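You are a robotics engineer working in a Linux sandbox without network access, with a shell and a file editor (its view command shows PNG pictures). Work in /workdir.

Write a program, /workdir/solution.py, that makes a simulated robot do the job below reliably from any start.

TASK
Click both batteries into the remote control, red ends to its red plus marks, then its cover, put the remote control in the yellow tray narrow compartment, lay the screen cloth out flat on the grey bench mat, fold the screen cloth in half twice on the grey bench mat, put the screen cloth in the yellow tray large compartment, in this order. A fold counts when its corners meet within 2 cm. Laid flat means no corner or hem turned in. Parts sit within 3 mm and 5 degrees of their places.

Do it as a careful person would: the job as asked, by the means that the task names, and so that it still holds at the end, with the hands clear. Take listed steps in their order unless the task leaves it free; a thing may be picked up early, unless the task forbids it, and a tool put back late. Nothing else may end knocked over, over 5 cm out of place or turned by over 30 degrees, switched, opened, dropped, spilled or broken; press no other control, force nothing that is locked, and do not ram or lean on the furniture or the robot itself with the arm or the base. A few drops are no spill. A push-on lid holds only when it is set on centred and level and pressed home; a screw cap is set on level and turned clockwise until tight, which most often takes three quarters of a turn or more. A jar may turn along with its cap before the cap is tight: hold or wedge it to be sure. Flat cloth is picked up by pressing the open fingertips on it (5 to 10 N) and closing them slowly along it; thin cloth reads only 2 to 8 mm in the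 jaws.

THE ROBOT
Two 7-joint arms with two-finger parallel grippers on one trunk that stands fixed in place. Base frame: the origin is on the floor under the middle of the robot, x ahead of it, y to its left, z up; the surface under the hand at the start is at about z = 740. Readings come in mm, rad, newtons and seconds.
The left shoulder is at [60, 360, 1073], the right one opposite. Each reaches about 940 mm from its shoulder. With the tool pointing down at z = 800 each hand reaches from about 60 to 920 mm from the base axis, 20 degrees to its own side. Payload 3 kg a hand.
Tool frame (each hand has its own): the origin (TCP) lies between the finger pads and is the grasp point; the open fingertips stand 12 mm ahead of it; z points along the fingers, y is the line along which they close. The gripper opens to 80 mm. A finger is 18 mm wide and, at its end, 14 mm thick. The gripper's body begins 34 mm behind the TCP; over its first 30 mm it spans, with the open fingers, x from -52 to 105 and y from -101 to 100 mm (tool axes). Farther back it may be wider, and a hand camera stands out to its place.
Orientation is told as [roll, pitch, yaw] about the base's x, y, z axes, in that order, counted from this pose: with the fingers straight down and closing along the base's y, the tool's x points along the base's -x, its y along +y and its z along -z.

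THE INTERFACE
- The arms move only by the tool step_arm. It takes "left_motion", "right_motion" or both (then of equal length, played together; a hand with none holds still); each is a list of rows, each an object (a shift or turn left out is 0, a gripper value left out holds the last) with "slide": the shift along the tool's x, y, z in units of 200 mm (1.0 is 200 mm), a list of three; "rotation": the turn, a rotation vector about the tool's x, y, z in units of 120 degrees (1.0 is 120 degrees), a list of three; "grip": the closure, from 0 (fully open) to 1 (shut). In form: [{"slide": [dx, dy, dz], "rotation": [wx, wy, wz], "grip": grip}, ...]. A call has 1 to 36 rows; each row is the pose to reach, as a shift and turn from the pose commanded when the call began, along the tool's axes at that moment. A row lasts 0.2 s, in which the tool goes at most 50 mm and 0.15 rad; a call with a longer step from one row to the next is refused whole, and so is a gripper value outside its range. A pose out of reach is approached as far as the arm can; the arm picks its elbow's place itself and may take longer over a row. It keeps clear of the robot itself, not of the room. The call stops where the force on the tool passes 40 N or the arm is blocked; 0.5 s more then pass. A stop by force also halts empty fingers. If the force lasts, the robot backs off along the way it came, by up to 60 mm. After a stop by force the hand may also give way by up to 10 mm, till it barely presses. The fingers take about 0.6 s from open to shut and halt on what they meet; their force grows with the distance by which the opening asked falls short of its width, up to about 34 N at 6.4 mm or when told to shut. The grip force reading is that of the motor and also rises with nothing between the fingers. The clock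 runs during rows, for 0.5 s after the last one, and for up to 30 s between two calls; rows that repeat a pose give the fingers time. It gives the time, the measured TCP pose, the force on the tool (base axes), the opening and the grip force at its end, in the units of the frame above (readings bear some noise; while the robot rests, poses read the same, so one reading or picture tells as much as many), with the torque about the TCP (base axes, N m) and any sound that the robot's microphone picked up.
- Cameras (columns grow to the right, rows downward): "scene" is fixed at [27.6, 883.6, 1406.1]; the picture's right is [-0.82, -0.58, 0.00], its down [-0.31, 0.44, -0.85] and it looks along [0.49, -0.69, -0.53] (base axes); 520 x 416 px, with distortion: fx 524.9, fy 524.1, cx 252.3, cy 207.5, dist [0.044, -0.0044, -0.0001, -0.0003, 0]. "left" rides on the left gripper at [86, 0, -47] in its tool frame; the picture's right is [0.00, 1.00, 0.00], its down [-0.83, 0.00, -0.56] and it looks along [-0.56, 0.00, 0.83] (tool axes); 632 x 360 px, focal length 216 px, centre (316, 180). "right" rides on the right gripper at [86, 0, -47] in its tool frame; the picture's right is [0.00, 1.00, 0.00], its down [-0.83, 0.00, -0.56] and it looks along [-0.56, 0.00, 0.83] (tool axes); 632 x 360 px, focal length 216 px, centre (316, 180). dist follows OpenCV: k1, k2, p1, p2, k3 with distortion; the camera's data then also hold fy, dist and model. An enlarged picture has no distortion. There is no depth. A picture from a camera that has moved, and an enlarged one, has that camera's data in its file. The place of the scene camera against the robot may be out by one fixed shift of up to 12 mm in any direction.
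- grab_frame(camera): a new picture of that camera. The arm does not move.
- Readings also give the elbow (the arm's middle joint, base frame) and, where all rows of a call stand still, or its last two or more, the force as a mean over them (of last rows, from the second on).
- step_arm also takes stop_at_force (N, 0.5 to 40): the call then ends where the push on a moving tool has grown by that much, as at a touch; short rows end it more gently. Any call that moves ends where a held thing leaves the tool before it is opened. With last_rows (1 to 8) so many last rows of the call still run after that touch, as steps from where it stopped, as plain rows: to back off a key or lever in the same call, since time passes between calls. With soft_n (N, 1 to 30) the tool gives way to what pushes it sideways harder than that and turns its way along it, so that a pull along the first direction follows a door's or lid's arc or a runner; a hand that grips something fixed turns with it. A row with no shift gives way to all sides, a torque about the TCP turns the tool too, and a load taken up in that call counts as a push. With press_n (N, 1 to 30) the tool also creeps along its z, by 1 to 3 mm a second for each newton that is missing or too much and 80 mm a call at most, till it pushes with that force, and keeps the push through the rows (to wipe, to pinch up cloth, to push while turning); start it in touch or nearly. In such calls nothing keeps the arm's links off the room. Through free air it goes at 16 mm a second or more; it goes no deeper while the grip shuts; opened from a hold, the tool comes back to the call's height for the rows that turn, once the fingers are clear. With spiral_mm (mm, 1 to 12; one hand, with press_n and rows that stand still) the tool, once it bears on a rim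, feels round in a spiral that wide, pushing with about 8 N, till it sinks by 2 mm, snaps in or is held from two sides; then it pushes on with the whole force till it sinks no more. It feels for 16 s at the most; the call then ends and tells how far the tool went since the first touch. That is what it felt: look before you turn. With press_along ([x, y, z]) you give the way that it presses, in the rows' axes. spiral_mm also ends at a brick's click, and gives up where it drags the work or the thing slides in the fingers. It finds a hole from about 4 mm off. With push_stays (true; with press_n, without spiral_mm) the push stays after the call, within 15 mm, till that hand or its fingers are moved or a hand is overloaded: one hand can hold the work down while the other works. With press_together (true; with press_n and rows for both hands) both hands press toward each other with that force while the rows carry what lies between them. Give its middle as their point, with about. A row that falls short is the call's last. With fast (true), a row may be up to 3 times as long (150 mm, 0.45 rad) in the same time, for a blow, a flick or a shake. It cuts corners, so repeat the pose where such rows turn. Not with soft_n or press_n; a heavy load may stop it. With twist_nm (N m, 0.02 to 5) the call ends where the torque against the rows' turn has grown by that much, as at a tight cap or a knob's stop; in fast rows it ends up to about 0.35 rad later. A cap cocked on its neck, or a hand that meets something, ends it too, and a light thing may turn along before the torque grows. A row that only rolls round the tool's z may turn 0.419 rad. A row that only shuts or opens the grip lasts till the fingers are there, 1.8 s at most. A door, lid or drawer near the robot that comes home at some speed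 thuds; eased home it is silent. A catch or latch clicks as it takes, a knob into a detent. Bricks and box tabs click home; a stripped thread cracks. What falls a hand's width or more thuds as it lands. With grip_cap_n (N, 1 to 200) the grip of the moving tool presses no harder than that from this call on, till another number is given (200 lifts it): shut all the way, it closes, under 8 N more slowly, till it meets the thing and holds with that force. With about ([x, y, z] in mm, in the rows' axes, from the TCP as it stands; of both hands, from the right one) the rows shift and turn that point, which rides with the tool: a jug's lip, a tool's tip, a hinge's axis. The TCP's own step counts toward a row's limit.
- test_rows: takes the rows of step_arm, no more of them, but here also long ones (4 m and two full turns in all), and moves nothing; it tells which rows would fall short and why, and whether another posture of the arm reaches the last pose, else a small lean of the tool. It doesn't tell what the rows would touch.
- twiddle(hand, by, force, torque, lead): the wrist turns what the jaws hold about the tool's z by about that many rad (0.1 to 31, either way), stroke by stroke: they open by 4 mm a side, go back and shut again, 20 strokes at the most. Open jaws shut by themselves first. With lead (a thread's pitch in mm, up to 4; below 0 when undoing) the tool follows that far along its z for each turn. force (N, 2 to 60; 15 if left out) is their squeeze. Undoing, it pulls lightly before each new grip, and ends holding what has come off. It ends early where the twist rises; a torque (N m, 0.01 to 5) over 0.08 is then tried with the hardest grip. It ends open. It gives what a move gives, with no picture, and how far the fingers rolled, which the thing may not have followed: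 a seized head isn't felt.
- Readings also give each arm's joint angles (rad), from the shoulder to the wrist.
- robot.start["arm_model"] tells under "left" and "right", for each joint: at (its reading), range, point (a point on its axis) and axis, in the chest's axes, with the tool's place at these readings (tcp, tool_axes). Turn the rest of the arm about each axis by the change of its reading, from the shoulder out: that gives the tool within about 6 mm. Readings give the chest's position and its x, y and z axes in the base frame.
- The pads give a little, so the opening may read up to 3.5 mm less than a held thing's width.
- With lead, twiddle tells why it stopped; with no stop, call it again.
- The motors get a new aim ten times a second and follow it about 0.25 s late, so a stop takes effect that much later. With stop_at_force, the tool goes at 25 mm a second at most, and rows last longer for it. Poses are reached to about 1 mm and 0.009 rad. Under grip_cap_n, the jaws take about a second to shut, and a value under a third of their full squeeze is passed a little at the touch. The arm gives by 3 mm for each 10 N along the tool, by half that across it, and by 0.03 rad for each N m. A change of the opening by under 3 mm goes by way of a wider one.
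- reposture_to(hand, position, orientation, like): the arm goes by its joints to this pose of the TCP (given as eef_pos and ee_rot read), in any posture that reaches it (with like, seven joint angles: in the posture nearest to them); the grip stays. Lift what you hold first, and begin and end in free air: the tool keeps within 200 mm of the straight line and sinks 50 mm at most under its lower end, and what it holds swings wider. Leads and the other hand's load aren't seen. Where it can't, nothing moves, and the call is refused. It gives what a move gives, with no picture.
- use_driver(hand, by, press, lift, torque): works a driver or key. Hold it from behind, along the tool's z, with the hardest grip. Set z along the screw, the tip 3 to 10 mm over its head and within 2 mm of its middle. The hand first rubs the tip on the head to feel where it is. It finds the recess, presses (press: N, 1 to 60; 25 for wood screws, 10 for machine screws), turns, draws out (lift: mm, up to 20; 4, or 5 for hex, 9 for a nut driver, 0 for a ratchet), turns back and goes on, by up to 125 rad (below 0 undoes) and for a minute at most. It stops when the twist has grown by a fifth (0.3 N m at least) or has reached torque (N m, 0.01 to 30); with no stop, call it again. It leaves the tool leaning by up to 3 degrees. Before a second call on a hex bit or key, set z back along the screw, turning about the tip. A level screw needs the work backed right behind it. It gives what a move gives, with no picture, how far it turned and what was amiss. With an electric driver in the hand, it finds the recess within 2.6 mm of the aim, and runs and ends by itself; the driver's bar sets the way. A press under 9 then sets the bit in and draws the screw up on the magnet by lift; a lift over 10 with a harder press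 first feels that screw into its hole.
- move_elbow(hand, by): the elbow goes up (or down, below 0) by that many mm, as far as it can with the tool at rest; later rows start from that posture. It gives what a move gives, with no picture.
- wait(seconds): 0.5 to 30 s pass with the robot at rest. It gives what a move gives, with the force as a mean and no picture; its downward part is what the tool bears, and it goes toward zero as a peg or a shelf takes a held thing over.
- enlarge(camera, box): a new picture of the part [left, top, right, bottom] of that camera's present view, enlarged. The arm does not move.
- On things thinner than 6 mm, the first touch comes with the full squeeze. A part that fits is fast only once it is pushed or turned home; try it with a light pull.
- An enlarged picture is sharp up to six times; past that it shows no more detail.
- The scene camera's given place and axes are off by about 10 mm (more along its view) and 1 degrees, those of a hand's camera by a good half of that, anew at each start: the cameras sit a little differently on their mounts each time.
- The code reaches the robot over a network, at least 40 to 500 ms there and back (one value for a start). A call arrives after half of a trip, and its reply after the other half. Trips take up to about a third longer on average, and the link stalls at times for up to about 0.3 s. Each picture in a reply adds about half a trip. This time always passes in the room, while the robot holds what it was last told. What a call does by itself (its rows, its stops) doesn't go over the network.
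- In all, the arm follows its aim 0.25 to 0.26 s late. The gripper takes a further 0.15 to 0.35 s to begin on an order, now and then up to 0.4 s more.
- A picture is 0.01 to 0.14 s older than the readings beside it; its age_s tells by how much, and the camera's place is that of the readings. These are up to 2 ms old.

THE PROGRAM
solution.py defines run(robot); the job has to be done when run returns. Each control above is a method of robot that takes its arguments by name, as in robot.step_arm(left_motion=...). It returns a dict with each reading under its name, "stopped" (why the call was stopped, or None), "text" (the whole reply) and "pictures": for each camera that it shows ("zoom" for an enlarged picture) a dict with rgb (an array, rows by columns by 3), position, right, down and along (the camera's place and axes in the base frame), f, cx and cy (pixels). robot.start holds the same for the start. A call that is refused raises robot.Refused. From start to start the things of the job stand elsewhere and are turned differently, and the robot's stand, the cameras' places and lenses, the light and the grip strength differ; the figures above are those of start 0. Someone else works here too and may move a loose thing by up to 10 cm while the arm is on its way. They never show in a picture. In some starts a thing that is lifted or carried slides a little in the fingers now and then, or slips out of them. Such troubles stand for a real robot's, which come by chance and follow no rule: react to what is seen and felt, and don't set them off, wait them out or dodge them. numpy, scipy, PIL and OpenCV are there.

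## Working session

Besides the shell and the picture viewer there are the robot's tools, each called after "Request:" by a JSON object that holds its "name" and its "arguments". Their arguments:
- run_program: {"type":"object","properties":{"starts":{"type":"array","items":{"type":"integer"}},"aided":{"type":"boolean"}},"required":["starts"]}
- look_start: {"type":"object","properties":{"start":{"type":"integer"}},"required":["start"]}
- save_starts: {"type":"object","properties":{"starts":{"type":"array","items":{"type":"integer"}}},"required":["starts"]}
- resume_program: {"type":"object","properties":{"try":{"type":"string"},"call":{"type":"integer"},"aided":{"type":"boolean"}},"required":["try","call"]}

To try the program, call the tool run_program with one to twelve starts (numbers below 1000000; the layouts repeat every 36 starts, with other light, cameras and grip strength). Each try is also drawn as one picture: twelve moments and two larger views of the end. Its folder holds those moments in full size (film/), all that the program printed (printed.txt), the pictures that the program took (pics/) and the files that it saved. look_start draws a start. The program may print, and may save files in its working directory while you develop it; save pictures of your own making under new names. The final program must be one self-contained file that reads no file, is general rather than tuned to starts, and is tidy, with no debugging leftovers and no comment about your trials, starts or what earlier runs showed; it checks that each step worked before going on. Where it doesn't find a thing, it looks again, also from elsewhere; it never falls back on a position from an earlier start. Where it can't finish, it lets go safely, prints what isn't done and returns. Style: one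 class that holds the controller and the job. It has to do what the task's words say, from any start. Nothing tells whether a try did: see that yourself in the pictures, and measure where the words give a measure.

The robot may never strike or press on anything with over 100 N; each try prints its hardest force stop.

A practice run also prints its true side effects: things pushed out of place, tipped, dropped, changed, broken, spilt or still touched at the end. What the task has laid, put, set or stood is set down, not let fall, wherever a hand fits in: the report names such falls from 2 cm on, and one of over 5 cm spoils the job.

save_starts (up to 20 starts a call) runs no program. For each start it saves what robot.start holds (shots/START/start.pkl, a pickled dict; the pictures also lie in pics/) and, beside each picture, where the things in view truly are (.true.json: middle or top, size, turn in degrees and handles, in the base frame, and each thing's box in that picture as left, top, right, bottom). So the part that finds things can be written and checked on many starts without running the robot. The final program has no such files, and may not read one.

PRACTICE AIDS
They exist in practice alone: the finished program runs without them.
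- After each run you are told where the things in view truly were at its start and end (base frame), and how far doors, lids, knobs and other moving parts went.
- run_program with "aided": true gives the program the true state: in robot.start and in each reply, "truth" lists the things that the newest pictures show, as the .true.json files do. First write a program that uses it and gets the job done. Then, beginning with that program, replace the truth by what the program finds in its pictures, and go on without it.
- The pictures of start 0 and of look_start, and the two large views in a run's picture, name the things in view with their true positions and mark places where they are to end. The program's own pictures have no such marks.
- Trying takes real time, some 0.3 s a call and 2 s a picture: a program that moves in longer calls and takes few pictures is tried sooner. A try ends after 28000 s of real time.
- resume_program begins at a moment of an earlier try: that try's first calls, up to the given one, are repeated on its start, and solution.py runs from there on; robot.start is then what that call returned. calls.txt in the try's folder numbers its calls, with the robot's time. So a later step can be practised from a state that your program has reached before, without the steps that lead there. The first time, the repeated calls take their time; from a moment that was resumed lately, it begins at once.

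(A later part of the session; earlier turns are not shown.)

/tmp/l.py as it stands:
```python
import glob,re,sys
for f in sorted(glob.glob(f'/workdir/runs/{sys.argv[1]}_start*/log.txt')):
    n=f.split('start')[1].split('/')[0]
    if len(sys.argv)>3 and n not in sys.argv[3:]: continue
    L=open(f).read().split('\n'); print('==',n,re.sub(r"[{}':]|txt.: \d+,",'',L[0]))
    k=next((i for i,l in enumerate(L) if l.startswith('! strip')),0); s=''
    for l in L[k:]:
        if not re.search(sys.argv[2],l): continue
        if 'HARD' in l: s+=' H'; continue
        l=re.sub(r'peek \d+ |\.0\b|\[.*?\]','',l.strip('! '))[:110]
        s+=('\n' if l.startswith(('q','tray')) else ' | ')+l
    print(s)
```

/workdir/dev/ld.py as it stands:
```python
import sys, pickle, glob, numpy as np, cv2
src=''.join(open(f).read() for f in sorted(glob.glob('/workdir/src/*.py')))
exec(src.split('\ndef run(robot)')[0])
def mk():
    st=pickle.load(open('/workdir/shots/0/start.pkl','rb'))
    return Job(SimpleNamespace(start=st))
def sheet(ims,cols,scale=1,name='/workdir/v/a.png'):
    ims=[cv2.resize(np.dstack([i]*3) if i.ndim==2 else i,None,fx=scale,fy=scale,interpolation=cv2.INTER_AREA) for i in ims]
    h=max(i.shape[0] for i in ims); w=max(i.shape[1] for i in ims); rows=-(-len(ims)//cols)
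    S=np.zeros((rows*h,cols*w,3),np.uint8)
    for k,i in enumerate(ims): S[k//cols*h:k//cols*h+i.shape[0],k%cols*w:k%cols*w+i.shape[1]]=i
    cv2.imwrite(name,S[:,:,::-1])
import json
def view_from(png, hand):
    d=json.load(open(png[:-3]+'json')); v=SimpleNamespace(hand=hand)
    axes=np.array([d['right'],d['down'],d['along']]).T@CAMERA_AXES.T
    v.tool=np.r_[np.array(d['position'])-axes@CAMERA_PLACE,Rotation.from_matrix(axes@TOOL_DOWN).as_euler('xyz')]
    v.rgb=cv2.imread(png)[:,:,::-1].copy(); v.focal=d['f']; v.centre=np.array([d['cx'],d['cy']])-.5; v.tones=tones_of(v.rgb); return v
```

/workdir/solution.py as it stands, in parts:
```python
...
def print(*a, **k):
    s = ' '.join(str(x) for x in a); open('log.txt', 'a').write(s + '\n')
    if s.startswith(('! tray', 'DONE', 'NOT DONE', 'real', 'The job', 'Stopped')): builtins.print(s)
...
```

```bash
cd /workdir && python3 /tmp/l.py 068 '^! |tent|HARD|shut|NOT|peek'
```

```text
== 4783 V  spine 8, first 1, pat (-10, 6, 36)
 | strip (8 7) (5 7)  | shut 3.3/32 1.9/32 | tent 1    | strip (11 2) (9 4)  | shut 3.1/32 2.5/15 | tent 6   
q (10 -7) (2 -10) (-7 8) (-5 10) max 23 
q0 (10 -7 0) (2 -10 3) (-7 8 3) (-5 10 5) 23/24 top 773 0.27 | shut 4.9/25 | free (9 -5 0) (-1 3 6) (-6 4 10) (-3 -3 12) 17/20 top 765 0.25 | pat (8 -4 0) (0 3 5) (-5 4 7) (-4 -2 9) 16/17 top 765 0.26
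quarter (8 -5) (1 3) (-5 4) (-4 -2) max 16  | shut 7.5/8 | free (9 -2 0) (-3 -1 9) (-4 1 13) (-2 1 17) 13/20 top 779 0.24 | pat (9 -7 0) (-2 2 3) (-4 3 6) (-2 2 8) 17/18 top 771 0.24
tray (9 -7) (-2 2) (-4 3) (-2 2) max 17 
== 4823 V  spine 8, first 6, pat (-10, 6, 36)
 | strip (6 10) (5 -3)  | shut 0/32 2.2/26 | shut 2.8/25 | tent 6    | strip (9 4) (8 -1)  | shut 3.5/26 2.3/25 | tent 6   
q (7 -15) (-2 -1) (-2 5) (-3 11) max 28 
q0 (7 -15 0) (-2 -1 2) (-2 5 3) (-3 11 5) 28/29 top 763 0.28 | shut 5.1/26 | free (5 -4 2) (-7 3 0) (-1 0 15) (2 1 16) 14/19 top 765 0.25 | pat (4 -4 0) (-5 4 1) (0 0 8) (1 0 11) 12/13 top 760 0.26
quarter (4 -4) (-5 4) (0 0) (1 0) max 12  | shut 7.5/26 | free (4 -5 0) (-8 4 2) (3 1 13) (2 0 20) 14/21 top 782 0.22 | pat (3 -2 0) (-15 4 2) (5 0 3) (6 -2 7) 22/22 top 774 0.24
tray (3 -2) (-15 4) (5 0) (6 -2) max 22 
== 4830 V  spine 8, first 11, pat (-10, 6, 36)
 | strip (7 7) (5 -3)  | shut 3.6/20 2.5/11 | tent 11    | strip (11 6) (6 -2)  | shut 3.8/20 2.3/20 | tent 6   
q (4 -9) (-9 -12) (3 8) (2 14) max 28 
q0 (4 -9 0) (-9 -12 3) (3 8 0) (2 14 1) 28/28 top 762 0.27 | shut 6.1/7 | free (1 2 0) (-11 -5 5) (6 0 11) (5 3 10) 18/19 top 766 0.26 | pat (0 -1 0) (-11 -6 3) (5 2 4) (5 4 5) 19/19 top 762 0.26
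quarter (0 -1) (-11 -6) (5 2) (5 4) max 19  | shut 6.3/9 | free (-1 1 0) (-14 0 4) (7 -2 6) (8 1 8) 21/21 top 786 0.2 | pat (-3 4 0) (-15 -10 1) (6 1 0) (12 5 0) 31/31 top 780 0.22
tray (-3 4) (-16 -9) (6 1) (12 4) max 31 
== 4863 V  spine 8, first 1, pat (-18, 10, 42)
 | strip (7 10) (7 1)  | shut 3.5/23 1.6/16 | tent 1    | strip (11 5) (10 5)  | shut 3.7/23 2.3/23 | tent 6   
q (12 -16) (1 -5) (-4 7) (-9 14) max 36 
q0 (12 -16 0) (1 -5 3) (-4 7 3) (-9 14 5) 36/36 top 764 0.28 H | shut 4.8/19 | free (9 -14 0) (1 -1 5) (-3 6 8) (-6 9 9) 28/29 top 764 0.26 | pat (8 -13 0) (2 1 4) (-4 6 7) (-6 6 8) 24/26 top 763 0.27
quarter (7 -14) (2 1) (-4 6) (-6 7) max 24  | shut 5.8/17 | free (6 -10 0) (-1 2 0) (-3 4 5) (-2 4 11) 16/20 top 775 0.23 | pat (7 -8 0) (0 2 1) (-3 4 4) (-4 2 10) 16/18 top 772 0.23
tray (7 -8) (0 2) (-3 4) (-4 2) max 16 
== 4902 V  spine 8, first 6, pat (-18, 10, 42)
 | strip (4 9) (3 -1)  | shut 8.7/25 2.1/25 | tent 6    | strip (7 3) (3 -1)  | shut 8.1/21 2.8/13 | tent 6   
q (8 -17) (1 -1) (-6 7) (-4 11) max 31 
q0 (8 -17 0) (1 -1 2) (-6 7 3) (-4 11 5) 31/31 top 762 0.28 | shut 6.2/18 | free (6 1 0) (0 2 3) (-6 -3 7) (-1 0 8) 13/15 top 762 0.25 | pat (8 -3 0) (1 4 1) (-6 -2 3) (-3 1 5) 14/14 top 761 0.27
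quarter (8 -3) (1 4) (-6 -2) (-3 1) max 14  | shut 6.1/22 | free (9 -7 0) (1 -1 0) (-2 -4 12) (-7 12 28) 24/37 top 800 0.23 | pat (10 0 4) (5 6 0) (0 1 4) (-16 -7 4) 27/27 top 777 0.24
tray (10 1) (5 6) (0 1) (-15 -8) max 27 
== 4943 V  spine 8, first 11, pat (-18, 10, 42)
 | strip (7 7) (6 5)  | shut 3.4/36 2.3/36 | tent 11    | strip (10 4) (7 4)  | shut 3.3/32 2.2/36 | tent 6   
q (9 -15) (2 -4) (-5 7) (-6 12) max 31 
q0 (9 -15 0) (2 -4 3) (-5 7 3) (-6 12 5) 31/32 top 765 0.28 | shut 3.4/36 | free (8 1 0) (-3 -7 4) (-4 1 8) (-1 5 15) 14/18 top 765 0.26 | pat (8 0 0) (1 -5 5) (-5 3 5) (-4 3 7) 13/14 top 765 0.26
quarter (8 0) (1 -5) (-5 3) (-4 3) max 13  | shut 5.2/36 | free (7 4 0) (0 -5 2) (-7 0 4) (0 1 18) 14/19 top 772 0.24 | pat (6 2 0) (2 -1 2) (-5 4 4) (-2 -5 8) 11/14 top 769 0.25
tray (6 1) (1 -1) (-4 5) (-3 -5) max 11 
== 4984 V  spine 8, first 1, pat (-10, 6, 36)
 | strip (8 9) (4 -1)  | shut 8.7/19 2.4/21 | tent 1    | strip (11 4) (10 1)  | shut 3.3/21 2.3/21 | tent 6   
q (3 -12) (-3 0) (0 4) (0 7) max 19 
q0 (3 -12 0) (-3 0 2) (0 4 3) (0 7 5) 19/20 top 760 0.27 | shut 3.6/21 | free (6 -10 0) (-3 -1 2) (-4 8 2) (1 3 10) 20/20 top 763 0.26 | pat (4 -8 0) (-3 0 2) (-3 5 2) (2 3 6) 15/15 top 761 0.27
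quarter (5 -8) (-3 0) (-3 5) (2 3) max 15  | shut 5.9/16 | free (7 -3 0) (-3 2 2) (-7 6 4) (3 -5 11) 17/17 top 785 0.22 | pat (6 -2 0) (-4 5 4) (-7 8 5) (5 -11 4) 22/22 top 770 0.25
tray (6 -2) (-4 5) (-6 8) (4 -11) max 22 
== 5021 V  spine 8, first 6, pat (-10, 6, 36)
 | strip (8 8) (5 4)  | shut 2.9/30 2.7/6 | tent 6    | strip (13 6) (9 6)  | shut 2.1/13 2.3/16 | tent 6   
q (1 17) (5 -8) (1 1) (-7 -10) max 28 
q0 (1 17 0) (5 -8 1) (1 1 3) (-7 -10 5) 28/29 top 777 0.26 | shut 5.1/25 | free (-3 8 0) (5 1 2) (2 0 15) (-5 -9 12) 17/21 top 778 0.25 | pat (-2 9 1) (5 -1 0) (2 1 7) (-5 -8 6) 18/18 top 778 0.25
quarter (-2 9) (5 -1) (2 1) (-5 -8) max 18  | shut 6.2/16 | free (-1 4 2) (-1 -1 0) (4 -1 7) (-2 -3 15) 8/15 top 782 0.23 | pat (-2 2 0) (1 0 1) (4 0 4) (-2 -2 9) 6/10 top 773 0.25
tray (-3 2) (1 0) (3 1) (-2 -3) max 6 
== 5059 V  spine 8, first 11, pat (-10, 6, 36)
 | strip (5 9) (4 -1)  | shut 3.3/27 2.3/27 | tent 11    | strip (10 6) (5 1)  | shut 3.4/27 3.2/9 | tent 6   
q (4 -9) (-4 6) (-1 12) (1 -9) max 22 
q0 (4 -9 0) (-4 6 1) (-1 12 2) (1 -9 3) 22/22 top 771 0.27 H | shut 4.8/27 | free (4 -1 0) (-7 2 2) (-2 1 6) (6 -2 14) 14/18 top 766 0.26 | pat (2 -1 0) (-5 2 2) (0 1 3) (4 -2 5) 10/10 top 766 0.26
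quarter (2 -1) (-5 3) (0 1) (4 -2) max 10  | shut 6.1/20 | free (3 -6 0) (-5 3 2) (0 1 5) (1 2 5) 11/12 top 770 0.25 | pat (2 -4 0) (-4 3 1) (0 1 3) (2 1 4) 9/9 top 764 0.27
tray (2 -4) (-4 3) (0 1) (2 1) max 9 
== 5100 V  spine 8, first 1, pat (-18, 10, 42)
 | strip (4 6) (4 1)  | shut 3/34 2.3/34 | tent 1    | strip (8 4) (5 2)  | shut 6.4/28 2.4/34 | tent 6   
q (6 -14) (-1 -2) (-2 7) (-3 10) max 26 
q0 (6 -14 0) (-1 -2 3) (-2 7 3) (-3 10 5) 26/26 top 764 0.27 | shut 5/32 | free (6 -3 0) (-7 6 1) (-1 1 6) (1 -3 10) 16/16 top 764 0.25 | pat (6 -4 0) (-4 5 5) (-2 2 7) (-1 -2 8) 13/14 top 761 0.26
quarter (7 -4) (-4 4) (-2 2) (-1 -2) max 13  | shut 6.1/33 | free (6 -11 0) (-4 4 0) (-1 3 2) (0 4 3) 18/18 top 780 0.21 | pat (5 -10 0) (-4 4 3) (-2 3 5) (0 3 7) 16/16 top 774 0.23
tray (5 -10) (-3 4) (-1 3) (0 3) max 16 
== 5137 V  spine 8, first 6, pat (-18, 10, 42)
 | strip (6 9) (5 2)  | shut 3.2/30 2.1/26 | tent 6    | strip (12 7) (7 4)  | shut 6.2/34 2.4/25 | tent 6   
q (7 -13) (-2 0) (-2 5) (-2 8) max 24 
q0 (7 -13 0) (-2 0 2) (-2 5 2) (-2 8 5) 24/24 top 765 0.27 | shut 5/28 | free (4 1 0) (-3 -3 10) (-2 3 10) (0 -1 19) 8/19 top 764 0.25 | pat (4 1 0) (-2 -3 6) (-1 3 6) (-1 -2 12) 7/13 top 762 0.26
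quarter (4 1) (-2 -3) (-1 3) (-1 -2) max 7  | shut 5.9/32 | free (2 -9 0) (-2 0 9) (-1 4 13) (1 5 33) 14/36 top 787 0.21 | pat (-2 -12 0) (-2 5 0) (0 5 1) (4 2 12) 17/19 top 775 0.24
tray (0 -12) (-3 4) (-1 5) (3 3) max 17 
== 5175 V  spine 8, first 11, pat (-18, 10, 42)
 | strip (6 7) (5 3)  | shut 2.9/30 2.3/33 | tent 11    | strip (10 5) (7 2)  | shut 1.9/34 1.9/31 | tent 6   
q (10 -18) (5 -10) (-9 13) (-7 15) max 37 
q0 (10 -18 0) (5 -10 3) (-9 13 4) (-7 15 6) 37/38 top 768 0.27 | shut 3.2/30 | free (8 -6 2) (7 -6 5) (-10 4 0) (-5 7 0) 20/20 top 766 0.26 | pat (5 -13 8) (7 -6 5) (-8 9 0) (-4 10 2) 25/27 top 765 0.27
quarter (4 -13) (7 -6) (-7 9) (-4 10) max 25  | shut 5.1/32 | free (6 -7 0) (4 -5 7) (-8 3 4) (-3 8 3) 17/18 top 780 0.23 | pat (3 -19 0) (4 -2 3) (-7 7 2) (0 14 4) 33/33 top 770 0.26
tray (2 -19) (4 -2) (-7 7) (1 14) max 33 
```

```bash
cd /workdir && cat /tmp/l.py; for d in runs/068_start*; do echo -n "${d#*start} "; grep -h tent $d/log.txt | tr '\n' '|'; echo; done
```

```text
import glob,re,sys
for f in sorted(glob.glob(f'/workdir/runs/{sys.argv[1]}_start*/log.txt')):
    n=f.split('start')[1].split('/')[0]
    if len(sys.argv)>3 and n not in sys.argv[3:]: continue
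    L=open(f).read().split('\n'); print('==',n,re.sub(r"[{}':]|txt.: \d+,",'',L[0]))
    k=next((i for i,l in enumerate(L) if l.startswith('! strip')),0); s=''
    for l in L[k:]:
        if not re.search(sys.argv[2],l): continue
        if 'HARD' in l: s+=' H'; continue
        l=re.sub(r'peek \d+ |\.0\b|\[.*?\]','',l.strip('! '))[:110]
        s+=('\n' if l.startswith(('q','tray')) else ' | ')+l
    print(s)
4783   tent 1 [-146.  121.] [-145 -134  121  122] [3.3, 1.9]|  tent 6 [-140.  117.] [-143 -120  119  114] [3.1, 2.7]|
4823   tent 6 [-141.  132.] [-141 -132  132  129] [2.5, 2.1]|  tent 6 [-149.  137.] [-148 -136  136  131] [3.5, 2.3]|
4830   tent 11 [-158.  120.] [-158 -147  118  115] [3.6, 2.5]|  tent 6 [-134.  135.] [-137 -116  137  131] [3.7, 2.3]|
4863   tent 1 [-152.  132.] [-152 -141  133  123] [3.6, 1.6]|  tent 6 [-149.  133.] [-151 -136  134  127] [3.5, 2.3]|
4902   tent 6 [-144.  134.] [-143 -139  135  133] [2.1, 2.1]|  tent 6 [-146.  132.] [-145 -135  132  132] [3.4, 2.7]|
4943   tent 11 [-162.  112.] [-160 -148  113  111] [3.0, 2.3]|  tent 6 [-150.  129.] [-149 -137  132  127] [3.3, 2.2]|
4984   tent 1 [-147.  133.] [-147 -136  134  132] [3.8, 2.3]|  tent 6 [-147.  138.] [-149 -136  137  132] [3.4, 2.1]|
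5021   tent 6 [-152.  135.] [-149 -136  137  134] [2.9, 2.7]|  tent 6 [-149.  138.] [-146 -139  139  131] [1.8, 2.3]|
5059   tent 11 [-147.  132.] [-149 -139  133  130] [3.3, 2.3]|  tent 6 [-145.  134.] [-147 -136  135  121] [3.3, 3.1]|
5100   tent 1 [-145.  135.] [-146 -137  136  133] [2.8, 2.3]|  tent 6 [-145.  137.] [-146 -135  140  136] [3.3, 2.4]|
5137   tent 6 [-149.  137.] [-150 -138  136  134] [3.2, 2.0]|  tent 6 [-147.  134.] [-148 -136  135  132] [3.1, 2.4]|
5175   tent 11 [-159.  123.] [-159 -150  121  120] [2.9, 2.3]|  tent 6 [-152.  131.] [-153 -140  133  130] [1.9, 1.9]|
```

```bash
cd /workdir && cat src/a_head.py src/b_motion.py
```

```text
"""Fits batteries and cover to a remote control, folds a screen cloth, and puts both in the tray.

Lengths are in mm and angles in rad. A pose is [x, y, z, roll, pitch, yaw] in the base frame.
"""
from itertools import product
from types import SimpleNamespace

import cv2
import numpy as np
from scipy.ndimage import map_coordinates
from scipy.optimize import least_squares
from scipy.spatial.transform import Rotation

HANDS = ("left", "right")
SHOULDER = {"left": np.array([60.0, 360.0, 1073.0]), "right": np.array([60.0, -360.0, 1073.0])}
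YAW_MIDDLE = {"left": -0.785, "right": 0.785}  # middle of the wrist's range, from the arm's heading
YAW_SPAN = 2.86
TOOL_DOWN = np.diag([-1.0, 1.0, -1.0])
CAMERA_PLACE = np.array([85.6, 0.0, -47.0])
CAMERA_AXES = np.array([[0.0, 1.0, 0.0], [-0.8277, 0.0, -0.5612], [-0.5612, 0.0, 0.8277]]).T
CAMERA_SIZE = np.array([632, 360])
CAMERA_FOCAL = 215.9
NADIR = 0.596  # the pitch at which a hand's camera looks straight down
TIP = 12.0  # from the grasp point to the fingertips
GIVE = 0.3  # mm for each newton along the tool
TABLE = 740.0
CLEAR = 830.0  # a height of the grasp point from which the fingers clear everything on the mat
PARK = {"left": np.array([400.0, 600.0, 1020.0, 0, 0, 0]), "right": np.array([400.0, -600.0, 1020.0, 0, 0, 0])}
PARK_JOINTS = [-0.6, -0.3, 0.0, 2.45, 0.0, 1.0, -0.6]
REACH = (260.0, 785.0)  # from the shoulder, with the fingers down

COLOURS = {"red": (-20, 12, 0.35), "orange": (13, 33, 0.45), "yellow": (36, 56, 0.45), "blue": (218, 255, 0.3)}
MAT_SIZE = np.array([448.0, 899.0])
BOARD_SIZE = np.array([210.0, 156.0])
BOARD_TOP = TABLE + 8
REMOTE_SIZE = np.array([175.0, 46.0, 27.0])
LABEL_SIZE = np.array([50.0, 22.0])
LABEL_PLACE = np.array([39.5, 0.0])
PLUS_PLACES = np.array([[-6.2, 10.1], [-6.2, -7.7]])
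BAY = np.array([-51.2, 0.2])
SLOTS = BAY + np.array([[0.4, 8.8], [0.4, -8.8]])
SEATED = 16.0  # height of a seated battery's axis over the remote's underside
COVER_SIZE = np.array([63.4, 44.4, 18.0])
BATTERY_SIZE = np.array([49.5, 13.3])
BATTERY_RADIUS = 7.0
RED_FROM = 8.3  # from a battery's middle to where its red end begins
TRAY_SIZE = np.array([310.0, 215.0])
TRAY_RIM = TABLE + 25
TRAY_FLOOR = TABLE + 4
NARROW, DIVIDER, LARGE = 109.0, 65.0, -44.0  # along the tray, from its middle
CLOTH_SIDE = 320.0
CLOTH_ROOM = 12.0  # wanted all round the flat cloth
CLOTH_TOUCH = TABLE + TIP + 2  # height of the grasp point with the fingertips on the cloth
CORNERS = np.array([[1, 1], [1, -1], [-1, 1], [-1, -1]])  # far left, far right, near left, near right


def heading(angle):
    return np.array([np.cos(angle), np.sin(angle)])


def angle_of(vector):
    return float(np.arctan2(vector[1], vector[0]))


def wrap(angle, about=0.0, period=2 * np.pi):
    return (angle - about + period / 2) % period - period / 2 + about


def turn(points, angle):
    return np.asarray(points, float) @ np.array([heading(angle), heading(angle + np.pi / 2)])


def pose(xy, z, yaw=0.0, pitch=0.0, roll=0.0):
    return np.array([xy[0], xy[1], z, roll, pitch, yaw], float)


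def axes_of(tool):
    return Rotation.from_euler("xyz", tool[3:]).as_matrix() @ TOOL_DOWN


def raised(tool, by):
    return tool + [0, 0, by, 0, 0, 0]


def grid(half_x, half_y, step):
    return np.dstack(np.meshgrid(np.arange(-half_x, half_x + step / 2, step), np.arange(-half_y, half_y + step / 2, step)))


def tones_of(rgb):
    """Hue in degrees, saturation, brightness and redness, with the picture's greys made neutral."""
    some = rgb[::4, ::4].reshape(-1, 3) + 1.0
    greys = some[(some.min(1) > 0.7 * some.max(1)) & (some.max(1) > 80) & (some.max(1) < 240)]
    white = np.median(greys / greys.mean(1, keepdims=True), 0) if len(greys) > 200 else 1.0
    balanced = np.float32(rgb / (128 * white))
    hue, saturation, brightness = cv2.split(cv2.cvtColor(balanced, cv2.COLOR_RGB2HSV))
    return SimpleNamespace(hue=wrap(hue, 150, 360), saturation=saturation, brightness=brightness,
                           redness=np.maximum(balanced[..., 0] - balanced[..., 1:].max(-1) - 0.05, 0))


def coloured(view, colour):
    low, high, least = COLOURS[colour]
    tones = view.tones
    return (tones.hue > low) & (tones.hue < high) & (tones.saturation > least) & (tones.brightness > 0.15)


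def rim_of(size, step):
    """Points round a rectangle, and the outward way at each."""
    points, normals = [], []
    for quarter in range(4):
        out, along = np.roll(size, quarter) / 2
        spread = np.linspace(-0.96 * along, 0.96 * along, int(2 * along / step) + 1)
        points += list(turn(np.c_[np.full_like(spread, out), spread], quarter * np.pi / 2))
        normals += [heading(quarter * np.pi / 2)] * len(spread)
    return np.array(points), np.array(normals)


def box(centre, yaw, z, size=None):
    return SimpleNamespace(centre=np.array(centre, float)[..., :2], yaw=yaw, z=z, size=size)


def gap_to(thing, points):
    """How far the points lie outside the thing's rectangle; below zero inside it."""
    over = np.abs(turn(points - thing.centre, -thing.yaw)) - thing.size / 2
    return np.linalg.norm(np.maximum(over, 0), axis=-1) + np.minimum(over.max(-1), 0)


def corners_of(thing):
    return thing.centre + turn(CORNERS * thing.size / 2, thing.yaw)


def gap_between(thing, other):
    """How far two rectangles are apart at the least; the first may have many centres."""
    gaps = []
    for angle in (thing.yaw, thing.yaw + np.pi / 2, other.yaw, other.yaw + np.pi / 2):
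        spans = [np.abs(heading(angle - each.yaw)) @ each.size / 2 for each in (thing, other)]
        gaps.append(np.abs((thing.centre - other.centre) @ heading(angle)) - sum(spans))
    return np.max(gaps, 0)


def margin_within(thing, other):
    """How far a rectangle, which may have many centres, lies inside another."""
    span = np.abs(turn(CORNERS * thing.size / 2, thing.yaw - other.yaw)).max(0)
    return (other.size / 2 - span - np.abs(turn(thing.centre - other.centre, -other.yaw))).min(-1)


def tips_of(patch, yaw):
    """The outline's outermost points along the diagonals of a square with that yaw."""
    return patch.outline[(turn(CORNERS, yaw) @ patch.outline.T).argmax(1)].astype(float)


def edge_of(patch, start, angle):
    """Where the line from `start` at that angle leaves the outline."""
    along, across = turn(patch.outline - start, -angle).T
    near = np.abs(across) < 9
    return start + heading(angle) * np.median(along[near & (along > along[near].max() - 8)])


def box_round(outline):
    """The rectangle whose sides fit the outline best; its yaw is that of its length."""
    centre, size, degrees = cv2.minAreaRect(np.float32(outline))
    half = np.array(sorted(size, reverse=True)) / 2
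    yaw = np.radians(degrees) + np.pi / 2 * (size[0] < size[1])
    for limit in (0.25, 0.12, 0.06):
        local = turn(outline - centre, -yaw)
        side = (np.abs(local) - half).argmax(1)
        out, along = np.take_along_axis(local, np.c_[side, 1 - side], 1).T
        near = (np.abs(np.abs(out) - half[side]) < 0.5 + limit * half[1]) & (np.abs(along) < 0.9 * half[1 - side])
        terms = np.c_[side == 0, side == 1, np.sign(out) * (side == 0), np.sign(out) * (side == 1), along * (2 * side - 1)]
        gaps = out - np.sign(out) * half[side]
        change = np.linalg.solve(terms[near].T @ terms[near] + 1e-3 * np.eye(5), terms[near].T @ gaps[near])
        centre, half, yaw = centre + turn(change[:2], yaw), half + change[2:4], yaw + change[4]
    return SimpleNamespace(centre=centre, size=2 * half, yaw=yaw, outline=outline, area=cv2.contourArea(np.float32(outline)))


class Unfinished(Exception):
    """A step of the job could not be done."""


class Job:
    """The controller and the job."""

    def __init__(self, robot):
        self.robot = robot
        self.reading = robot.start
        self.aim = {}
        for hand in HANDS:
            self.aim[hand] = np.r_[self.reading[hand + "_eef_pos"], self.reading[hand + "_ee_rot"]]
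            self.aim[hand][5] = self.wrist_yaw(hand, self.aim[hand], self.aim[hand][5])
        self.lens = {hand: np.zeros(6) for hand in HANDS}
        self.mat = self.tray = self.board = self.remote = self.battery = self.cover = self.cloth = None
        self.board_home = self.lead = None

    # ---- moving ----

    @staticmethod
    def arm_heading(hand, xy):
        return angle_of(np.asarray(xy[:2]) - SHOULDER[hand][:2])

    def wrist_yaw(self, hand, xy, yaw, period=2 * np.pi):
        """The yaw, give or take whole periods, that is nearest the middle of the wrist's range."""
        return wrap(yaw, self.arm_heading(hand, xy) + YAW_MIDDLE[hand], period)

    def measured(self, hand):
        tool = np.r_[self.reading[hand + "_eef_pos"], self.reading[hand + "_ee_rot"]]
        tool[5] = wrap(tool[5], self.aim[hand][5])
        return tool

    def opening(self, hand):
        return self.reading[hand + "_opening"]

    def play(self, paths, openings=None, **options):
        """Runs each hand through its poses, a row each. Tells whether the last row was reached."""
        count = len(next(iter(paths.values())))
        done = 0
        while done < count:
            end = min(count, done + 36)
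            while end > done + 1 and any(np.abs(path[end - 1] - self.aim[hand])[3:].sum() > 2.0
                                         for hand, path in paths.items()):
                end -= 1
            motions = {}
            for hand, path in paths.items():
                axes = axes_of(self.aim[hand])
                rows = motions[hand + "_motion"] = []
                for index in range(done, end):
                    spin = Rotation.from_matrix(axes.T @ axes_of(path[index])).as_rotvec()
                    rows.append({"slide": list(axes.T @ (path[index] - self.aim[hand])[:3] / 200),
                                 "rotation": list(spin / np.radians(120))})
                    if openings is not None:
                        rows[-1]["grip"] = 1 - float(np.broadcast_to(openings, count)[index]) / 80
            self.reading = self.robot.step_arm(**motions, **options)
            strayed = self.reading["stopped"] or "out of reach" in self.reading["text"] or "press_n" in options
            for hand, path in paths.items():
                self.aim[hand] = np.array(path[end - 1])
                if strayed:
                    self.aim[hand] = self.measured(hand)
                if "press_n" in options and not self.reading["stopped"]:
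                    self.aim[hand][2] -= GIVE * self.reading[hand + "_wrist_force"][2]
            gaps = np.array([self.aim[hand] - path[end - 1] for hand, path in paths.items()])
            if "press_n" in options:
                gaps[:, 2] = 0
            if self.reading["stopped"] or (np.abs(gaps) > [4, 4, 4, 0.06, 0.06, 0.06]).any():
                return False
            done = end
        return True

    def move(self, targets, step=45.0, opening=None, **options):
        """Moves the hands in straight lines through their one or more target poses."""
        targets = {hand: np.atleast_2d(way) for hand, way in targets.items()}
        paths = {hand: [self.aim[hand]] for hand in targets}
        for index in range(len(next(iter(targets.values())))):
            legs = [way[index] - paths[hand][-1] for hand, way in targets.items()]
            rows = max(max(np.linalg.norm(leg[:3]) / step, np.abs(leg[3:]).sum() / 0.145, 1) for leg in legs)
            for hand, way in targets.items():
                paths[hand] += list(np.linspace(paths[hand][-1], way[index], int(np.ceil(rows)) + 1)[1:])
        return self.play({hand: path[1:] for hand, path in paths.items()}, opening, **options)

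    def jaws(self, hands, openings, **options):
        """Takes the jaws through these openings with the hands at rest."""
        openings = np.atleast_1d(openings)
        return self.play({hand: [self.aim[hand]] * len(openings) for hand in hands}, openings, **options)

    def rise(self, hands, height):
        lifts = {hand: max(0, height - self.aim[hand][2]) for hand in hands}
        if max(lifts.values()) > 1:
            self.move({hand: raised(self.aim[hand], lift) for hand, lift in lifts.items()})

    def park(self, hands):
        """Takes the hands out to the sides, and their arms back to a plain posture."""
        for hand in hands:
            if np.abs(PARK[hand] - self.aim[hand]).max() > 5:
                self.rise([hand], CLEAR + 60)
                try:
                    self.reading = self.robot.reposture_to(hand=hand, position=list(PARK[hand][:3]),
                                                           orientation=list(PARK[hand][3:]), like=PARK_JOINTS)
                    self.aim[hand] = PARK[hand].copy()
                except self.robot.Refused:
                    if not self.move({hand: PARK[hand]}):
                        raise Unfinished(f"the {hand} arm cannot get out of the way")

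    def travel(self, targets, opening=None, height=CLEAR):
        """Takes the hands up, across and down to their targets, with an idle hand parked. Tells whether they got there."""
        self.park([hand for hand in HANDS if hand not in targets])
        for attempt in range(2):
            if attempt:
                self.park(targets)
            self.rise(targets, height)
            if self.move({hand: [raised(tool, max(0, height - tool[2])), tool] for hand, tool in targets.items()}, opening=opening):
                return True
        return False

    def reach_margin(self, hand, places):
        spans = np.linalg.norm(np.atleast_2d(places)[:, :2] - SHOULDER[hand][:2], axis=1)
        return min(spans.min() - REACH[0], REACH[1] - spans.max())

    def hand_for(self, place):
        """The hand to look at a place: the right one, unless the place is on the left or out of its reach."""
        return "right" if place[1] < 30 and self.reach_margin("right", place) > -60 else "left"

    def hand_to_touch(self, places):
        return max(HANDS, key=lambda hand: min(self.reach_margin(hand, places), 5 * (hand == "right")))

    def wrist_margin(self, hand, xy, yaw):
        return YAW_SPAN - abs(wrap(yaw - self.arm_heading(hand, xy) - YAW_MIDDLE[hand]))

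    # ---- seeing ----

    @staticmethod
    def viewpoint(target, distance, yaw, pitch=NADIR):
        """The tool pose that puts the target in the middle of the hand's picture."""
        tool = pose(target, target[2], yaw, pitch)
        tool[:3] -= axes_of(tool) @ (CAMERA_AXES[:, 2] * distance + CAMERA_PLACE)
        return tool

    def camera(self, view, lens=None):
        """Place and axes of the camera that took the view."""
        lens = self.lens[view.hand] if lens is None else lens
        axes = axes_of(view.tool)
        mount = CAMERA_AXES @ Rotation.from_rotvec(lens[3:] / 200).as_matrix()
        return view.tool[:3] + axes @ (CAMERA_PLACE + lens[:3]), axes @ mount

    def project(self, view, points, lens=None):
        place, axes = self.camera(view, lens)
        seen = (np.asarray(points, float) - place) @ axes
        return seen[..., :2] / np.maximum(seen[..., 2:], 1) * view.focal + view.centre

    def picture(self, hand, target=None, reach=None):
        """A view of all that the hand's camera sees, or an enlarged one of `reach` mm around the target."""
        view = SimpleNamespace(hand=hand, tool=self.measured(hand), focal=CAMERA_FOCAL, centre=CAMERA_SIZE / 2)
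        if target is None:
            shot = self.robot.grab_frame(camera=hand)["pictures"][hand]
        else:
            place, axes = self.camera(view)
            half = np.clip(reach * view.focal / ((target - place) @ axes[:, 2]), 30, 178) * CAMERA_SIZE / CAMERA_SIZE[1]
            middle = np.clip(self.project(view, target), half, CAMERA_SIZE - half)
            box = [int(edge) for edge in (*(middle - half), *(middle + half))]
            shot = self.robot.enlarge(camera=hand, box=box)["pictures"]["zoom"]
        axes = np.array([shot["right"], shot["down"], shot["along"]]).T @ CAMERA_AXES.T
        view.tool = np.r_[shot["position"] - axes @ CAMERA_PLACE, Rotation.from_matrix(axes @ TOOL_DOWN).as_euler("xyz")]
        view.rgb = np.asarray(shot["rgb"], np.uint8)
        view.focal, view.centre = shot["f"], np.array([shot["cx"], shot["cy"]]) - 0.5
        view.tones = tones_of(view.rgb)
        return view

    def rays(self, view, pixels, lens=None):
        place, axes = self.camera(view, lens)
        flat = (np.asarray(pixels, float) - view.centre) / view.focal
        ways = flat @ axes[:, :2].T + axes[:, 2]
        return place, ways / np.linalg.norm(ways, axis=-1, keepdims=True)

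    def locate(self, view, pixels, z):
        """Where the pixels lie on the level plane at height z."""
        place, ways = self.rays(view, pixels)
        return (place + ways * (z - place[2]) / ways[..., 2:])[..., :2]

    def triangulate(self, views, pixels, seen, lens):
        """The points seen at pixels[view, point], and each view's misses, in mm at 200 mm from the camera."""
        places, ways = map(np.array, zip(*(self.rays(view, row, lens) for view, row in zip(views, pixels))))
        across = (np.eye(3) - ways[..., :, None] * ways[..., None, :]) * seen[..., None, None]
        points = np.linalg.solve(across.sum(0) + 1e-9 * np.eye(3),
                                 np.einsum("vpij,vj->pi", across, places)[..., None])[..., 0]
        misses = [(self.project(view, points, lens) - row) * 200 / view.focal for view, row in zip(views, pixels)]
        return points, misses * seen[..., None]

    def fit_lens(self, views):
        """The camera's errors of mounting, from details matched between the views."""
        sift = cv2.SIFT_create(contrastThreshold=0.008, enable_precise_upscale=True)
        found = [sift.detectAndCompute(cv2.cvtColor(view.rgb, cv2.COLOR_RGB2GRAY), None) for view in views]
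        if min(len(spots) for spots, _ in found) < 10:
            return None
        pixels = np.zeros((len(views), len(found[0][0]), 2))
        seen = np.zeros(pixels.shape[:2], bool)
        for index, (spots, looks) in enumerate(found):
            for best, second in cv2.BFMatcher().knnMatch(found[0][1], looks, k=2):
                if best.distance < 0.75 * second.distance:
                    pixels[index, best.queryIdx] = spots[best.trainIdx].pt
                    seen[index, best.queryIdx] = True
        lens = np.zeros(6)
        for limit in (9.0, 3.0, 1.0, 0.4):
            used = seen.copy()
            for index in range(1, len(views)):
                pair = [0, index]
                points, misses = self.triangulate([views[0], views[index]], pixels[pair], seen[pair], lens)
                used[index] &= (np.linalg.norm(misses[0], axis=-1) < limit) & (np.abs(points[:, 2] - 765) < 60)
            used &= np.linalg.norm(self.triangulate(views, pixels, used, lens)[1], axis=-1).max(0) < 1.5 * limit
            if used[1:].sum(1).min() < 6:
                return None
            tracks = used.sum(0) > 1
            lens = least_squares(
                lambda guess: np.r_[self.triangulate(views, pixels[:, tracks], used[:, tracks], guess)[1].ravel(),
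                                    0.03 * guess], lens, loss="soft_l1", f_scale=limit / 4).x
        return lens
```

```bash
cd /workdir
cat > /tmp/t.py <<'E'
import glob,re,numpy as np
rows=[]
for run in ('065','066','067','068'):
  for f in sorted(glob.glob(f'/workdir/runs/{run}_start*/log.txt')):
    T=open(f).read(); L=T.split('\n'); n=f.split('start')[1].split('/')[0]
    sp=re.search(r"'spine': ([-\d.]+)",L[0]); hm=re.search(r"'hem': ([-\d.]+)",L[0])
    qi=[i for i,l in enumerate(L) if l.startswith('! q ')]
    if not qi: continue
    P=lambda l: np.array([[float(a),float(b)] for a,b in re.findall(r'\((-?\d+) (-?\d+)',l)])
    K=P(L[qi[0]]); R=np.array([[1,-1],[1,1]])/2**.5
    a=(K[2]-K[1])@R; b=(K[3]-K[0])@R
    sh=[l for l in L[:qi[0]] if 'shut' in l][-1]; st=[l for l in L[:qi[0]] if l.startswith('! strip')][-1]
    tr=[l for l in L if l.startswith('! tray')]
    g=max(np.linalg.norm(p-q) for p in K for q in K)
    rows.append((float(sp.group(1)) if sp else 8,float(hm.group(1)) if hm else 6,run,n,a.round().astype(int),b.round().astype(int),int(g),re.sub(r'\[.*?\]','',sh).strip()[:24],P(st).astype(int).ravel(),re.search(r'max (\d+)',tr[-1]).group(1) if tr else ''))
for r in sorted(rows,key=lambda r:(r[0],r[1])): print(*r)
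E
python3 /tmp/t.py
```

```text
8 6 065 3459 [ 7 -6] [10  4] 10 shut 1.9/37 2.1/36 [ 6  9  5 -1] 16
8 6 065 3498 [2 1] [11 18] 20 shut 3.6/17 2.4/26 [ 5  8  5 -2] 25
8 6 065 3539 [ 4 13] [15 35] 37 shut 2.0/16 2.3/16 [7 7 6 2] 16
8 6 065 3580 [  5 -13] [5 1] 14 shut 2.3/6 2.1/12 [ 6  7  5 -3] 31
8 6 065 3617 [1 1] [ 9 18] 19 shut 3.0/35 2.2/35 [6 9 4 0] 9
8 6 065 3655 [-29 -11] [-23  -3] 30 shut 2.1/17 2.7/16 [ 6  6  7 -1] 56
8 6 065 3696 [ 10 -17] [11 -1] 19 shut 2.1/31 2.3/31 [7 8 6 0] 29
8 6 065 3733 [4 4] [11 16] 19 shut 3.2/23 2.2/28 [ 8 10  6  3] 17
8 6 065 3771 [-27 -10] [-17   6] 28 shut 1.8/16 2.5/16 [7 8 6 1] 26
8 6 065 3811 [10 -7] [10 -8] 14 shut 2.0/18 2.5/29 [8 8 7 5] 22
8 6 065 3851 [4 4] [ 6 37] 38 shut 9.4/26 2.6/27 [ 6 11  4 -1] 19
8 6 065 3858 [1 8] [17 38] 41 shut 2.5/5 2.6/10 [ 7  9  5 -2] 22
8.0 6 068 4783 [ 6 19] [ 1 23] 22 shut 3.1/32 2.5/15 [11  2  9  4] 17
8.0 6 068 4823 [4 4] [11 25] 27 shut 3.5/26 2.3/25 [ 9  4  8 -1] 22
8.0 6 068 4830 [23  6] [15 18] 28 shut 3.8/20 2.3/20 [11  6  6 -2] 31
8.0 6 068 4863 [ 5 12] [ 6 36] 36 shut 3.7/23 2.3/23 [11  5 10  5] 16
8.0 6 068 4902 [ 1 11] [11 28] 30 shut 8.1/21 2.8/13 [ 7  3  3 -1] 27
8.0 6 068 4943 [ 3 13] [ 8 30] 30 shut 3.3/32 2.2/36 [10  4  7  4] 11
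8.0 6 068 4984 [5 1] [11 16] 19 shut 3.3/21 2.3/21 [11  4 10  1] 22
8.0 6 068 5021 [4 9] [-25 -13] 28 shut 2.1/13 2.3/16 [13  6  9  6] 6
8.0 6 068 5059 [6 2] [-2  2] 21 shut 3.4/27 3.2/9 [10  6  5  1] 9
8.0 6 068 5100 [6 7] [11 23] 25 shut 6.4/28 2.4/34 [8 4 5 2] 16
8.0 6 068 5137 [4 4] [ 8 21] 22 shut 6.2/34 2.4/25 [12  7  7  4] 17
8.0 6 068 5175 [ 6 26] [11 35] 37 shut 1.9/34 1.9/31 [10  5  7  2] 33
8.5 3.5 067 4344 [4 7] [ 9 30] 31 shut 7.4/30 2.4/30 [ 6  7  5 -1] 19
8.5 3.5 067 4381 [21  5] [13 12] 30 shut 2.9/29 2.2/29 [9 8 6 2] 23
8.5 3.5 067 4419 [ 1 14] [ 8 30] 30 shut 3.4/32 2.1/36 [6 7 6 1] 17
8.5 3.5 067 4459 [4 3] [10 14] 19 shut 3.3/24 3.0/8 [8 7 7 4] 14
8.5 3.5 067 4499 [-27 -30] [-21 -12] 40 shut 3.2/29 2.1/27 [ 5 11  4 -2] 23
8.5 3.5 067 4506 [ 4 -2] [ 9 15] 17 shut 3.0/31 2.6/15 [ 5  9  3 -2] 16
8.5 3.5 067 4539 [23  4] [6 8] 28 shut 2.8/35 1.8/35 [ 7  9  6 -1] 27
8.5 3.5 067 4578 [ 4 -8] [13  4] 13 shut 1.6/29 2.1/39 [5 9 5 0] 30
8.5 3.5 067 4619 [24  0] [6 0] 27 shut 3.1/36 2.3/32 [7 8 5 4] 39
8.5 3.5 067 4660 [6 0] [13 16] 21 shut 3.3/30 2.5/16 [ 5  8  5 -2] 8
8.5 3.5 067 4697 [1 8] [ 8 25] 25 shut 6.0/32 2.0/32 [ 5 10  5  0] 13
8.5 3.5 067 4735 [ 1 13] [ 9 36] 37 shut 7.6/29 2.3/28 [6 9 5 0] 7
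```

```bash
cd /workdir && head -1 runs/065_start3459/log.txt; f=$(ls -d runs/066_* | head -1); head -1 $f/log.txt; grep '^! ' $f/log.txt | cut -c1-90; cat dev/v2.py | head -8; cat dev/v1.py | head -6; cat dev/cx.py | head -60
```

```text
V {'txt': 0, 'bias': 2, 'level': 0, 'forces': (2, 5), 'push': 28}
V {'txt': 0, 'spine': 7, 'hem': 3.5, 'hover': 0.3, 'pace': 8}
! strip (5 8) (3 -1) [318. 157.]
! quarter (4 -10) (-3 0) (-1 5) (1 6) max 16 [163. 164.]
! quarter (0 3) (-4 -4) (-1 -1) (5 1) max 10 [148. 139.]
! quarter (-5 2) (-5 -2) (0 -1) (9 0) max 15 [152. 139.]
! tray (-6 1) (-5 -1) (1 -1) (10 0) max 16 [150. 148.]
v = N // 36 % 12
V = dict(txt=0, spine=7, hem=3.5, hover=[0.3, 0.9, 1.5][v % 3], pace=[8, 16][v // 3 % 2])
def peek(j, tag, h, lead, *more):
    r = j.reading; t = j.measured(h); A = axes_of(t); F = r[h + '_wrist_force'][2]
    info = 'tilt%.1f F%.0f lever%.0f z%.1f' % (78 * A[2, 1], F, 1000 * heading(t[5]) @ r[h + '_moment'][:2] / max(F, 1), t[2]) if 0 else ''
    scene(j, np.r_[t[:2] - 70 * heading(lead), 770], 170); K = corners(j)[[0, 3, 2, 1]]
    print('  peek', len(j.robot.log) - 1, tag, ' '.join('(%d %d %d)' % tuple(k) for k in np.round(np.c_[turn(K[:, :2] - t[:2], -lead), K[:, 2] - 740])), info, *more)
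Job.peek = peek
v = N // 36 % 12
V = dict(txt=0, bias=[2, 6, 10][v % 3], level=v // 3 % 2, forces=[(2, 5), (5, 2)][v // 6], push=28)
def peek(j, tag, h, lead, *more):
    r = j.reading; t = j.measured(h); A = axes_of(t); F = r[h + '_wrist_force'][2]
    info = 'tilt%.1f F%.0f lever%.0f z%.1f' % (78 * A[2, 1], F, 1000 * heading(t[5]) @ r[h + '_moment'][:2] / max(F, 1), t[2]) if tag in ('stand', 'push') else ''
    scene(j, np.r_[t[:2] - 70 * heading(lead), 770], 170); K = corners(j)[[0, 3, 2, 1]]

def cloth_truth(j, tag=''):
    c = j.robot.truth['screen cloth'][0]; K = np.array(c['own_corners'])
    gap = max(np.linalg.norm(a - b) for a in K for b in K)
    print('!', tag, 'gap %.0f' % gap, K.astype(int).tolist(), 'top', c['top_z'], 'open', c['lies_open'])
    return K
def scene(j, centre, half=220):
    if not hasattr(j, 'sc'): j.sc = j.robot.grab_frame(camera='scene')['pictures']['scene']
    p = j.sc; q = np.array([p['right'], p['down'], p['along']]) @ (np.array(centre) - p['position'])
    u = q[:2] / q[2] * p['f'] + [p['cx'], p['cy']]; w = half / q[2] * p['f']
    j.robot.enlarge(camera='scene', box=[int(max(0, u[0] - w)), int(max(0, u[1] - w * .8)), int(min(520, u[0] + w)), int(min(416, u[1] + w * .8))])
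def eye(j, h='left'): j.robot.enlarge(camera=h, box=[176, 190, 456, 348])
def show(j, h, tag=''):
    r = j.reading; print('!', tag, h[0], r[h + '_eef_pos'], r[h + '_ee_rot'], 'F', r[h + '_wrist_force'], 'M', r[h + '_moment'], 'open', r[h + '_opening'], r[h + '_grip_force'], extra(r))
def resumed(robot):
    robot = Rec(robot)
    if 'left_eef_pos' not in robot.start: robot.start = robot.wait(seconds=0.5)
    return Job(robot)
def variant(tag):
    for k in range(99):
        try: os.mkdir(f'/workdir/var/{tag}_{k}'); return k
        except FileExistsError: pass
def scoop_pose(inner, yaw, side, W, h):
    roll = side * np.arcsin(h / (max(W, 30) + 14)); t = pose(inner, 0, yaw, 0, roll); A = axes_of(t)
    t[:2] -= (A @ [0, side * W / 2, TIP])[:2]
    t[2] = TABLE + 0.2 - (A @ [0, -side * (W / 2 + 14), TIP])[2]
    return t
```

```bash
cd /workdir && sed -i "s/sp=re.search(r\"'spine': /sp=re.search(r\"'(?:spine|bias)': /; s/l.startswith('! q ')/l.startswith(('! q ','! quarter'))/" /tmp/t.py && sed -i "s/else 6,run/else 0,run/" /tmp/t.py && python3 /tmp/t.py | grep -v -e ' 068 ' -e ' 067 '; grep -n "V\[" -r src_06*/e_cloth.py | head; grep -n "hem = \|spine = " src_061/e_cloth.py dev/*.py | cut -c1-200
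```

```text
2.0 0 065 3459 [ 7 -6] [10  4] 10 shut 1.9/37 2.1/36 [ 6  9  5 -1] 16
2.0 0 065 3580 [  5 -13] [5 1] 14 shut 2.3/6 2.1/12 [ 6  7  5 -3] 31
2.0 0 065 3696 [ 10 -17] [11 -1] 19 shut 2.1/31 2.3/31 [7 8 6 0] 29
2.0 0 065 3811 [10 -7] [10 -8] 14 shut 2.0/18 2.5/29 [8 8 7 5] 22
6.0 0 065 3498 [2 1] [11 18] 20 shut 3.6/17 2.4/26 [ 5  8  5 -2] 25
6.0 0 065 3617 [1 1] [ 9 18] 19 shut 3.0/35 2.2/35 [6 9 4 0] 9
6.0 0 065 3733 [4 4] [11 16] 19 shut 3.2/23 2.2/28 [ 8 10  6  3] 17
6.0 0 065 3851 [4 4] [ 6 37] 38 shut 9.4/26 2.6/27 [ 6 11  4 -1] 19
7.0 3.5 066 3904 [5 2] [ 9 13] 16 shut 2.7/32 2.5/17 [ 5  8  3 -1] 16
7.0 3.5 066 3941 [ 8 -4] [ -3 -20] 20 shut 1.9/25 2.6/13 [6 8 6 1] 23
7.0 3.5 066 3979 [ 3 -6] [ 6 -6] 18 shut 2.1/6 2.6/12 [ 7  6  5 -1] 17
7.0 3.5 066 4020 [7 3] [11 17] 20 shut 3.3/26 2.5/26 [8 7 6 2] 25
7.0 3.5 066 4057 [7 1] [10 13] 16 shut 2.0/37 1.9/35 [ 8 13  4  1] 16
7.0 3.5 066 4095 [4 4] [11 23] 25 shut 3.4/30 2.0/30 [7 9 5 1] 15
7.0 3.5 066 4135 [4 7] [11 17] 21 shut 2.9/32 2.7/17 [8 5 8 4] 29
7.0 3.5 066 4175 [4 0] [ 9 21] 22 shut 2.5/36 2.1/36 [ 6 11  5 -1] 21
7.0 3.5 066 4182 [1 6] [11 25] 26 shut 6.4/29 2.1/36 [ 4 10  4  1] 14
7.0 3.5 066 4215 [6 1] [12 19] 22 shut 3.1/35 2.1/37 [ 9  8  7 -3] 18
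7.0 3.5 066 4254 [17 11] [-1 15] 21 shut 6.8/28 2.1/38 [ 4  9  5 -2] 21
7.0 3.5 066 4295 [18  3] [  4 -12] 31 shut 7.8/21 2.3/32 [9 7 6 2] 29
10.0 0 065 3539 [ 4 13] [15 35] 37 shut 2.0/16 2.3/16 [7 7 6 2] 16
10.0 0 065 3655 [-29 -11] [-23  -3] 30 shut 2.1/17 2.7/16 [ 6  6  7 -1] 56
10.0 0 065 3771 [-27 -10] [-17   6] 28 shut 1.8/16 2.5/16 [7 8 6 1] 26
10.0 0 065 3858 [1 8] [17 38] 41 shut 2.5/5 2.6/10 [ 7  9  5 -2] 22
src_061/e_cloth.py:140:        spine = edge_of(cloth, (tips[0] + tips[2]) / 2 + (V["bias"] + 1.5) * along - 40 * across, yaw + np.pi / 2)
src_061/e_cloth.py:141:        hem = edge_of(cloth, (tips[1] + tips[3]) / 2 + V["bias"] * along + 40 * across, yaw - np.pi / 2)
src_064/e_cloth.py:157:        corner, tip = self.straddle("right", cloth, lead, V["width"])
src_064/e_cloth.py:163:        self.clamp("right", corner, V["width"])
src_064/e_cloth.py:184:        self.move(pair(short, V["height"], below - tip), step=10)
src_061/e_cloth.py:140:        spine = edge_of(cloth, (tips[0] + tips[2]) / 2 + (V["bias"] + 1.5) * along - 40 * across, yaw + np.pi / 2)
src_061/e_cloth.py:141:        hem = edge_of(cloth, (tips[1] + tips[3]) / 2 + V["bias"] * along + 40 * across, yaw - np.pi / 2)
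dev/e11.py:9:    hem = K[:, 1].mean(); x = K[:, 0].mean()
dev/e12.py:2:    robot = Rec(robot); c = Cl(robot); hem = -4; x = 485
dev/e13.py:2:    robot = Rec(robot); c = Cl(robot); hem = -4; x = 485
```

```bash
cd /workdir && cat dev/rect.py | head -30; ls runs/068_start4902/pics | tail -16; grep peek runs/068_start4902/log.txt | cut -c1-30
```

```text
import sys; sys.path.insert(0,'/workdir/dev')
exec(open('/workdir/dev/ld.py').read())
run,tag=sys.argv[1],sys.argv[2]; half=int(sys.argv[3]); ims=[]
for n in sys.argv[4:]:
    v=pickle.load(open(f'/workdir/runs/{run}_start{n}/views.pkl','rb'))
    if tag not in v: continue
    c,K,lens=v[tag]; j=mk(); j.lens=lens
    st=half/200; yaw=wrap(c.yaw,0,np.pi/2)
    g=grid(half,half,st)[::-1,::-1].transpose(1,0,2)
    P=c.centre+turn(g,yaw)
    im=np.dstack([np.nan_to_num(j.sample(c.view,c.view.rgb[...,k],P,c.z)) for k in range(3)])
    m=np.median(im[150:250,150:250,0]); im=np.uint8(np.clip((im-0.45*m)*200/(0.55*m),0,255)) if 0 else np.uint8(np.clip(im*200/m,0,255)); im=im.copy()
    for i,k in enumerate(K):
        l=turn(k-c.centre,-yaw); p=(int(200-l[1]/st),int(200-l[0]/st)); cv2.circle(im,p,2,(0,0,255),-1); cv2.putText(im,str(i),(p[0]+3,p[1]-3),0,0.4,(255,255,255),1)
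    cv2.putText(im,n,(3,14),0,0.5,(255,255,0),1); ims.append(im)
sheet(ims,4)
179_zoom.json
179_zoom.png
191_zoom.json
191_zoom.png
196_zoom.json
196_zoom.png
201_zoom.json
201_zoom.png
203_zoom.json
203_zoom.png
217_zoom.json
217_zoom.png
222_zoom.json
222_zoom.png
225_zoom.json
225_zoom.png
  peek 146 q0 (8 -17 0) (1 -1 
  peek 157 free (6 1 0) (0 2 3
  peek 162 pat (8 -3 0) (1 4 1
  peek 180 free (9 -7 0) (1 -1
  peek 185 pat (10 0 4) (5 6 0
```

```bash
cd /workdir && cat > /tmp/s.py <<'E'
import sys,glob,cv2,numpy as np
run=sys.argv[1]; k=int(sys.argv[2]); rows=[]
for n in sys.argv[3:]:
    fs=sorted(glob.glob(f'/workdir/runs/{run}_start{n}/pics/*_zoom.png'))[-k:]
    r=[cv2.resize(cv2.imread(f),(400,300)) for f in fs]; cv2.putText(r[0],n,(3,14),0,0.5,(0,255,255),1); rows.append(np.hstack(r))
cv2.imwrite('/workdir/v/a.png',np.vstack(rows))
E
python3 /tmp/s.py 068 3 4902 4823 4984 5175
```

```text
(no output)
```

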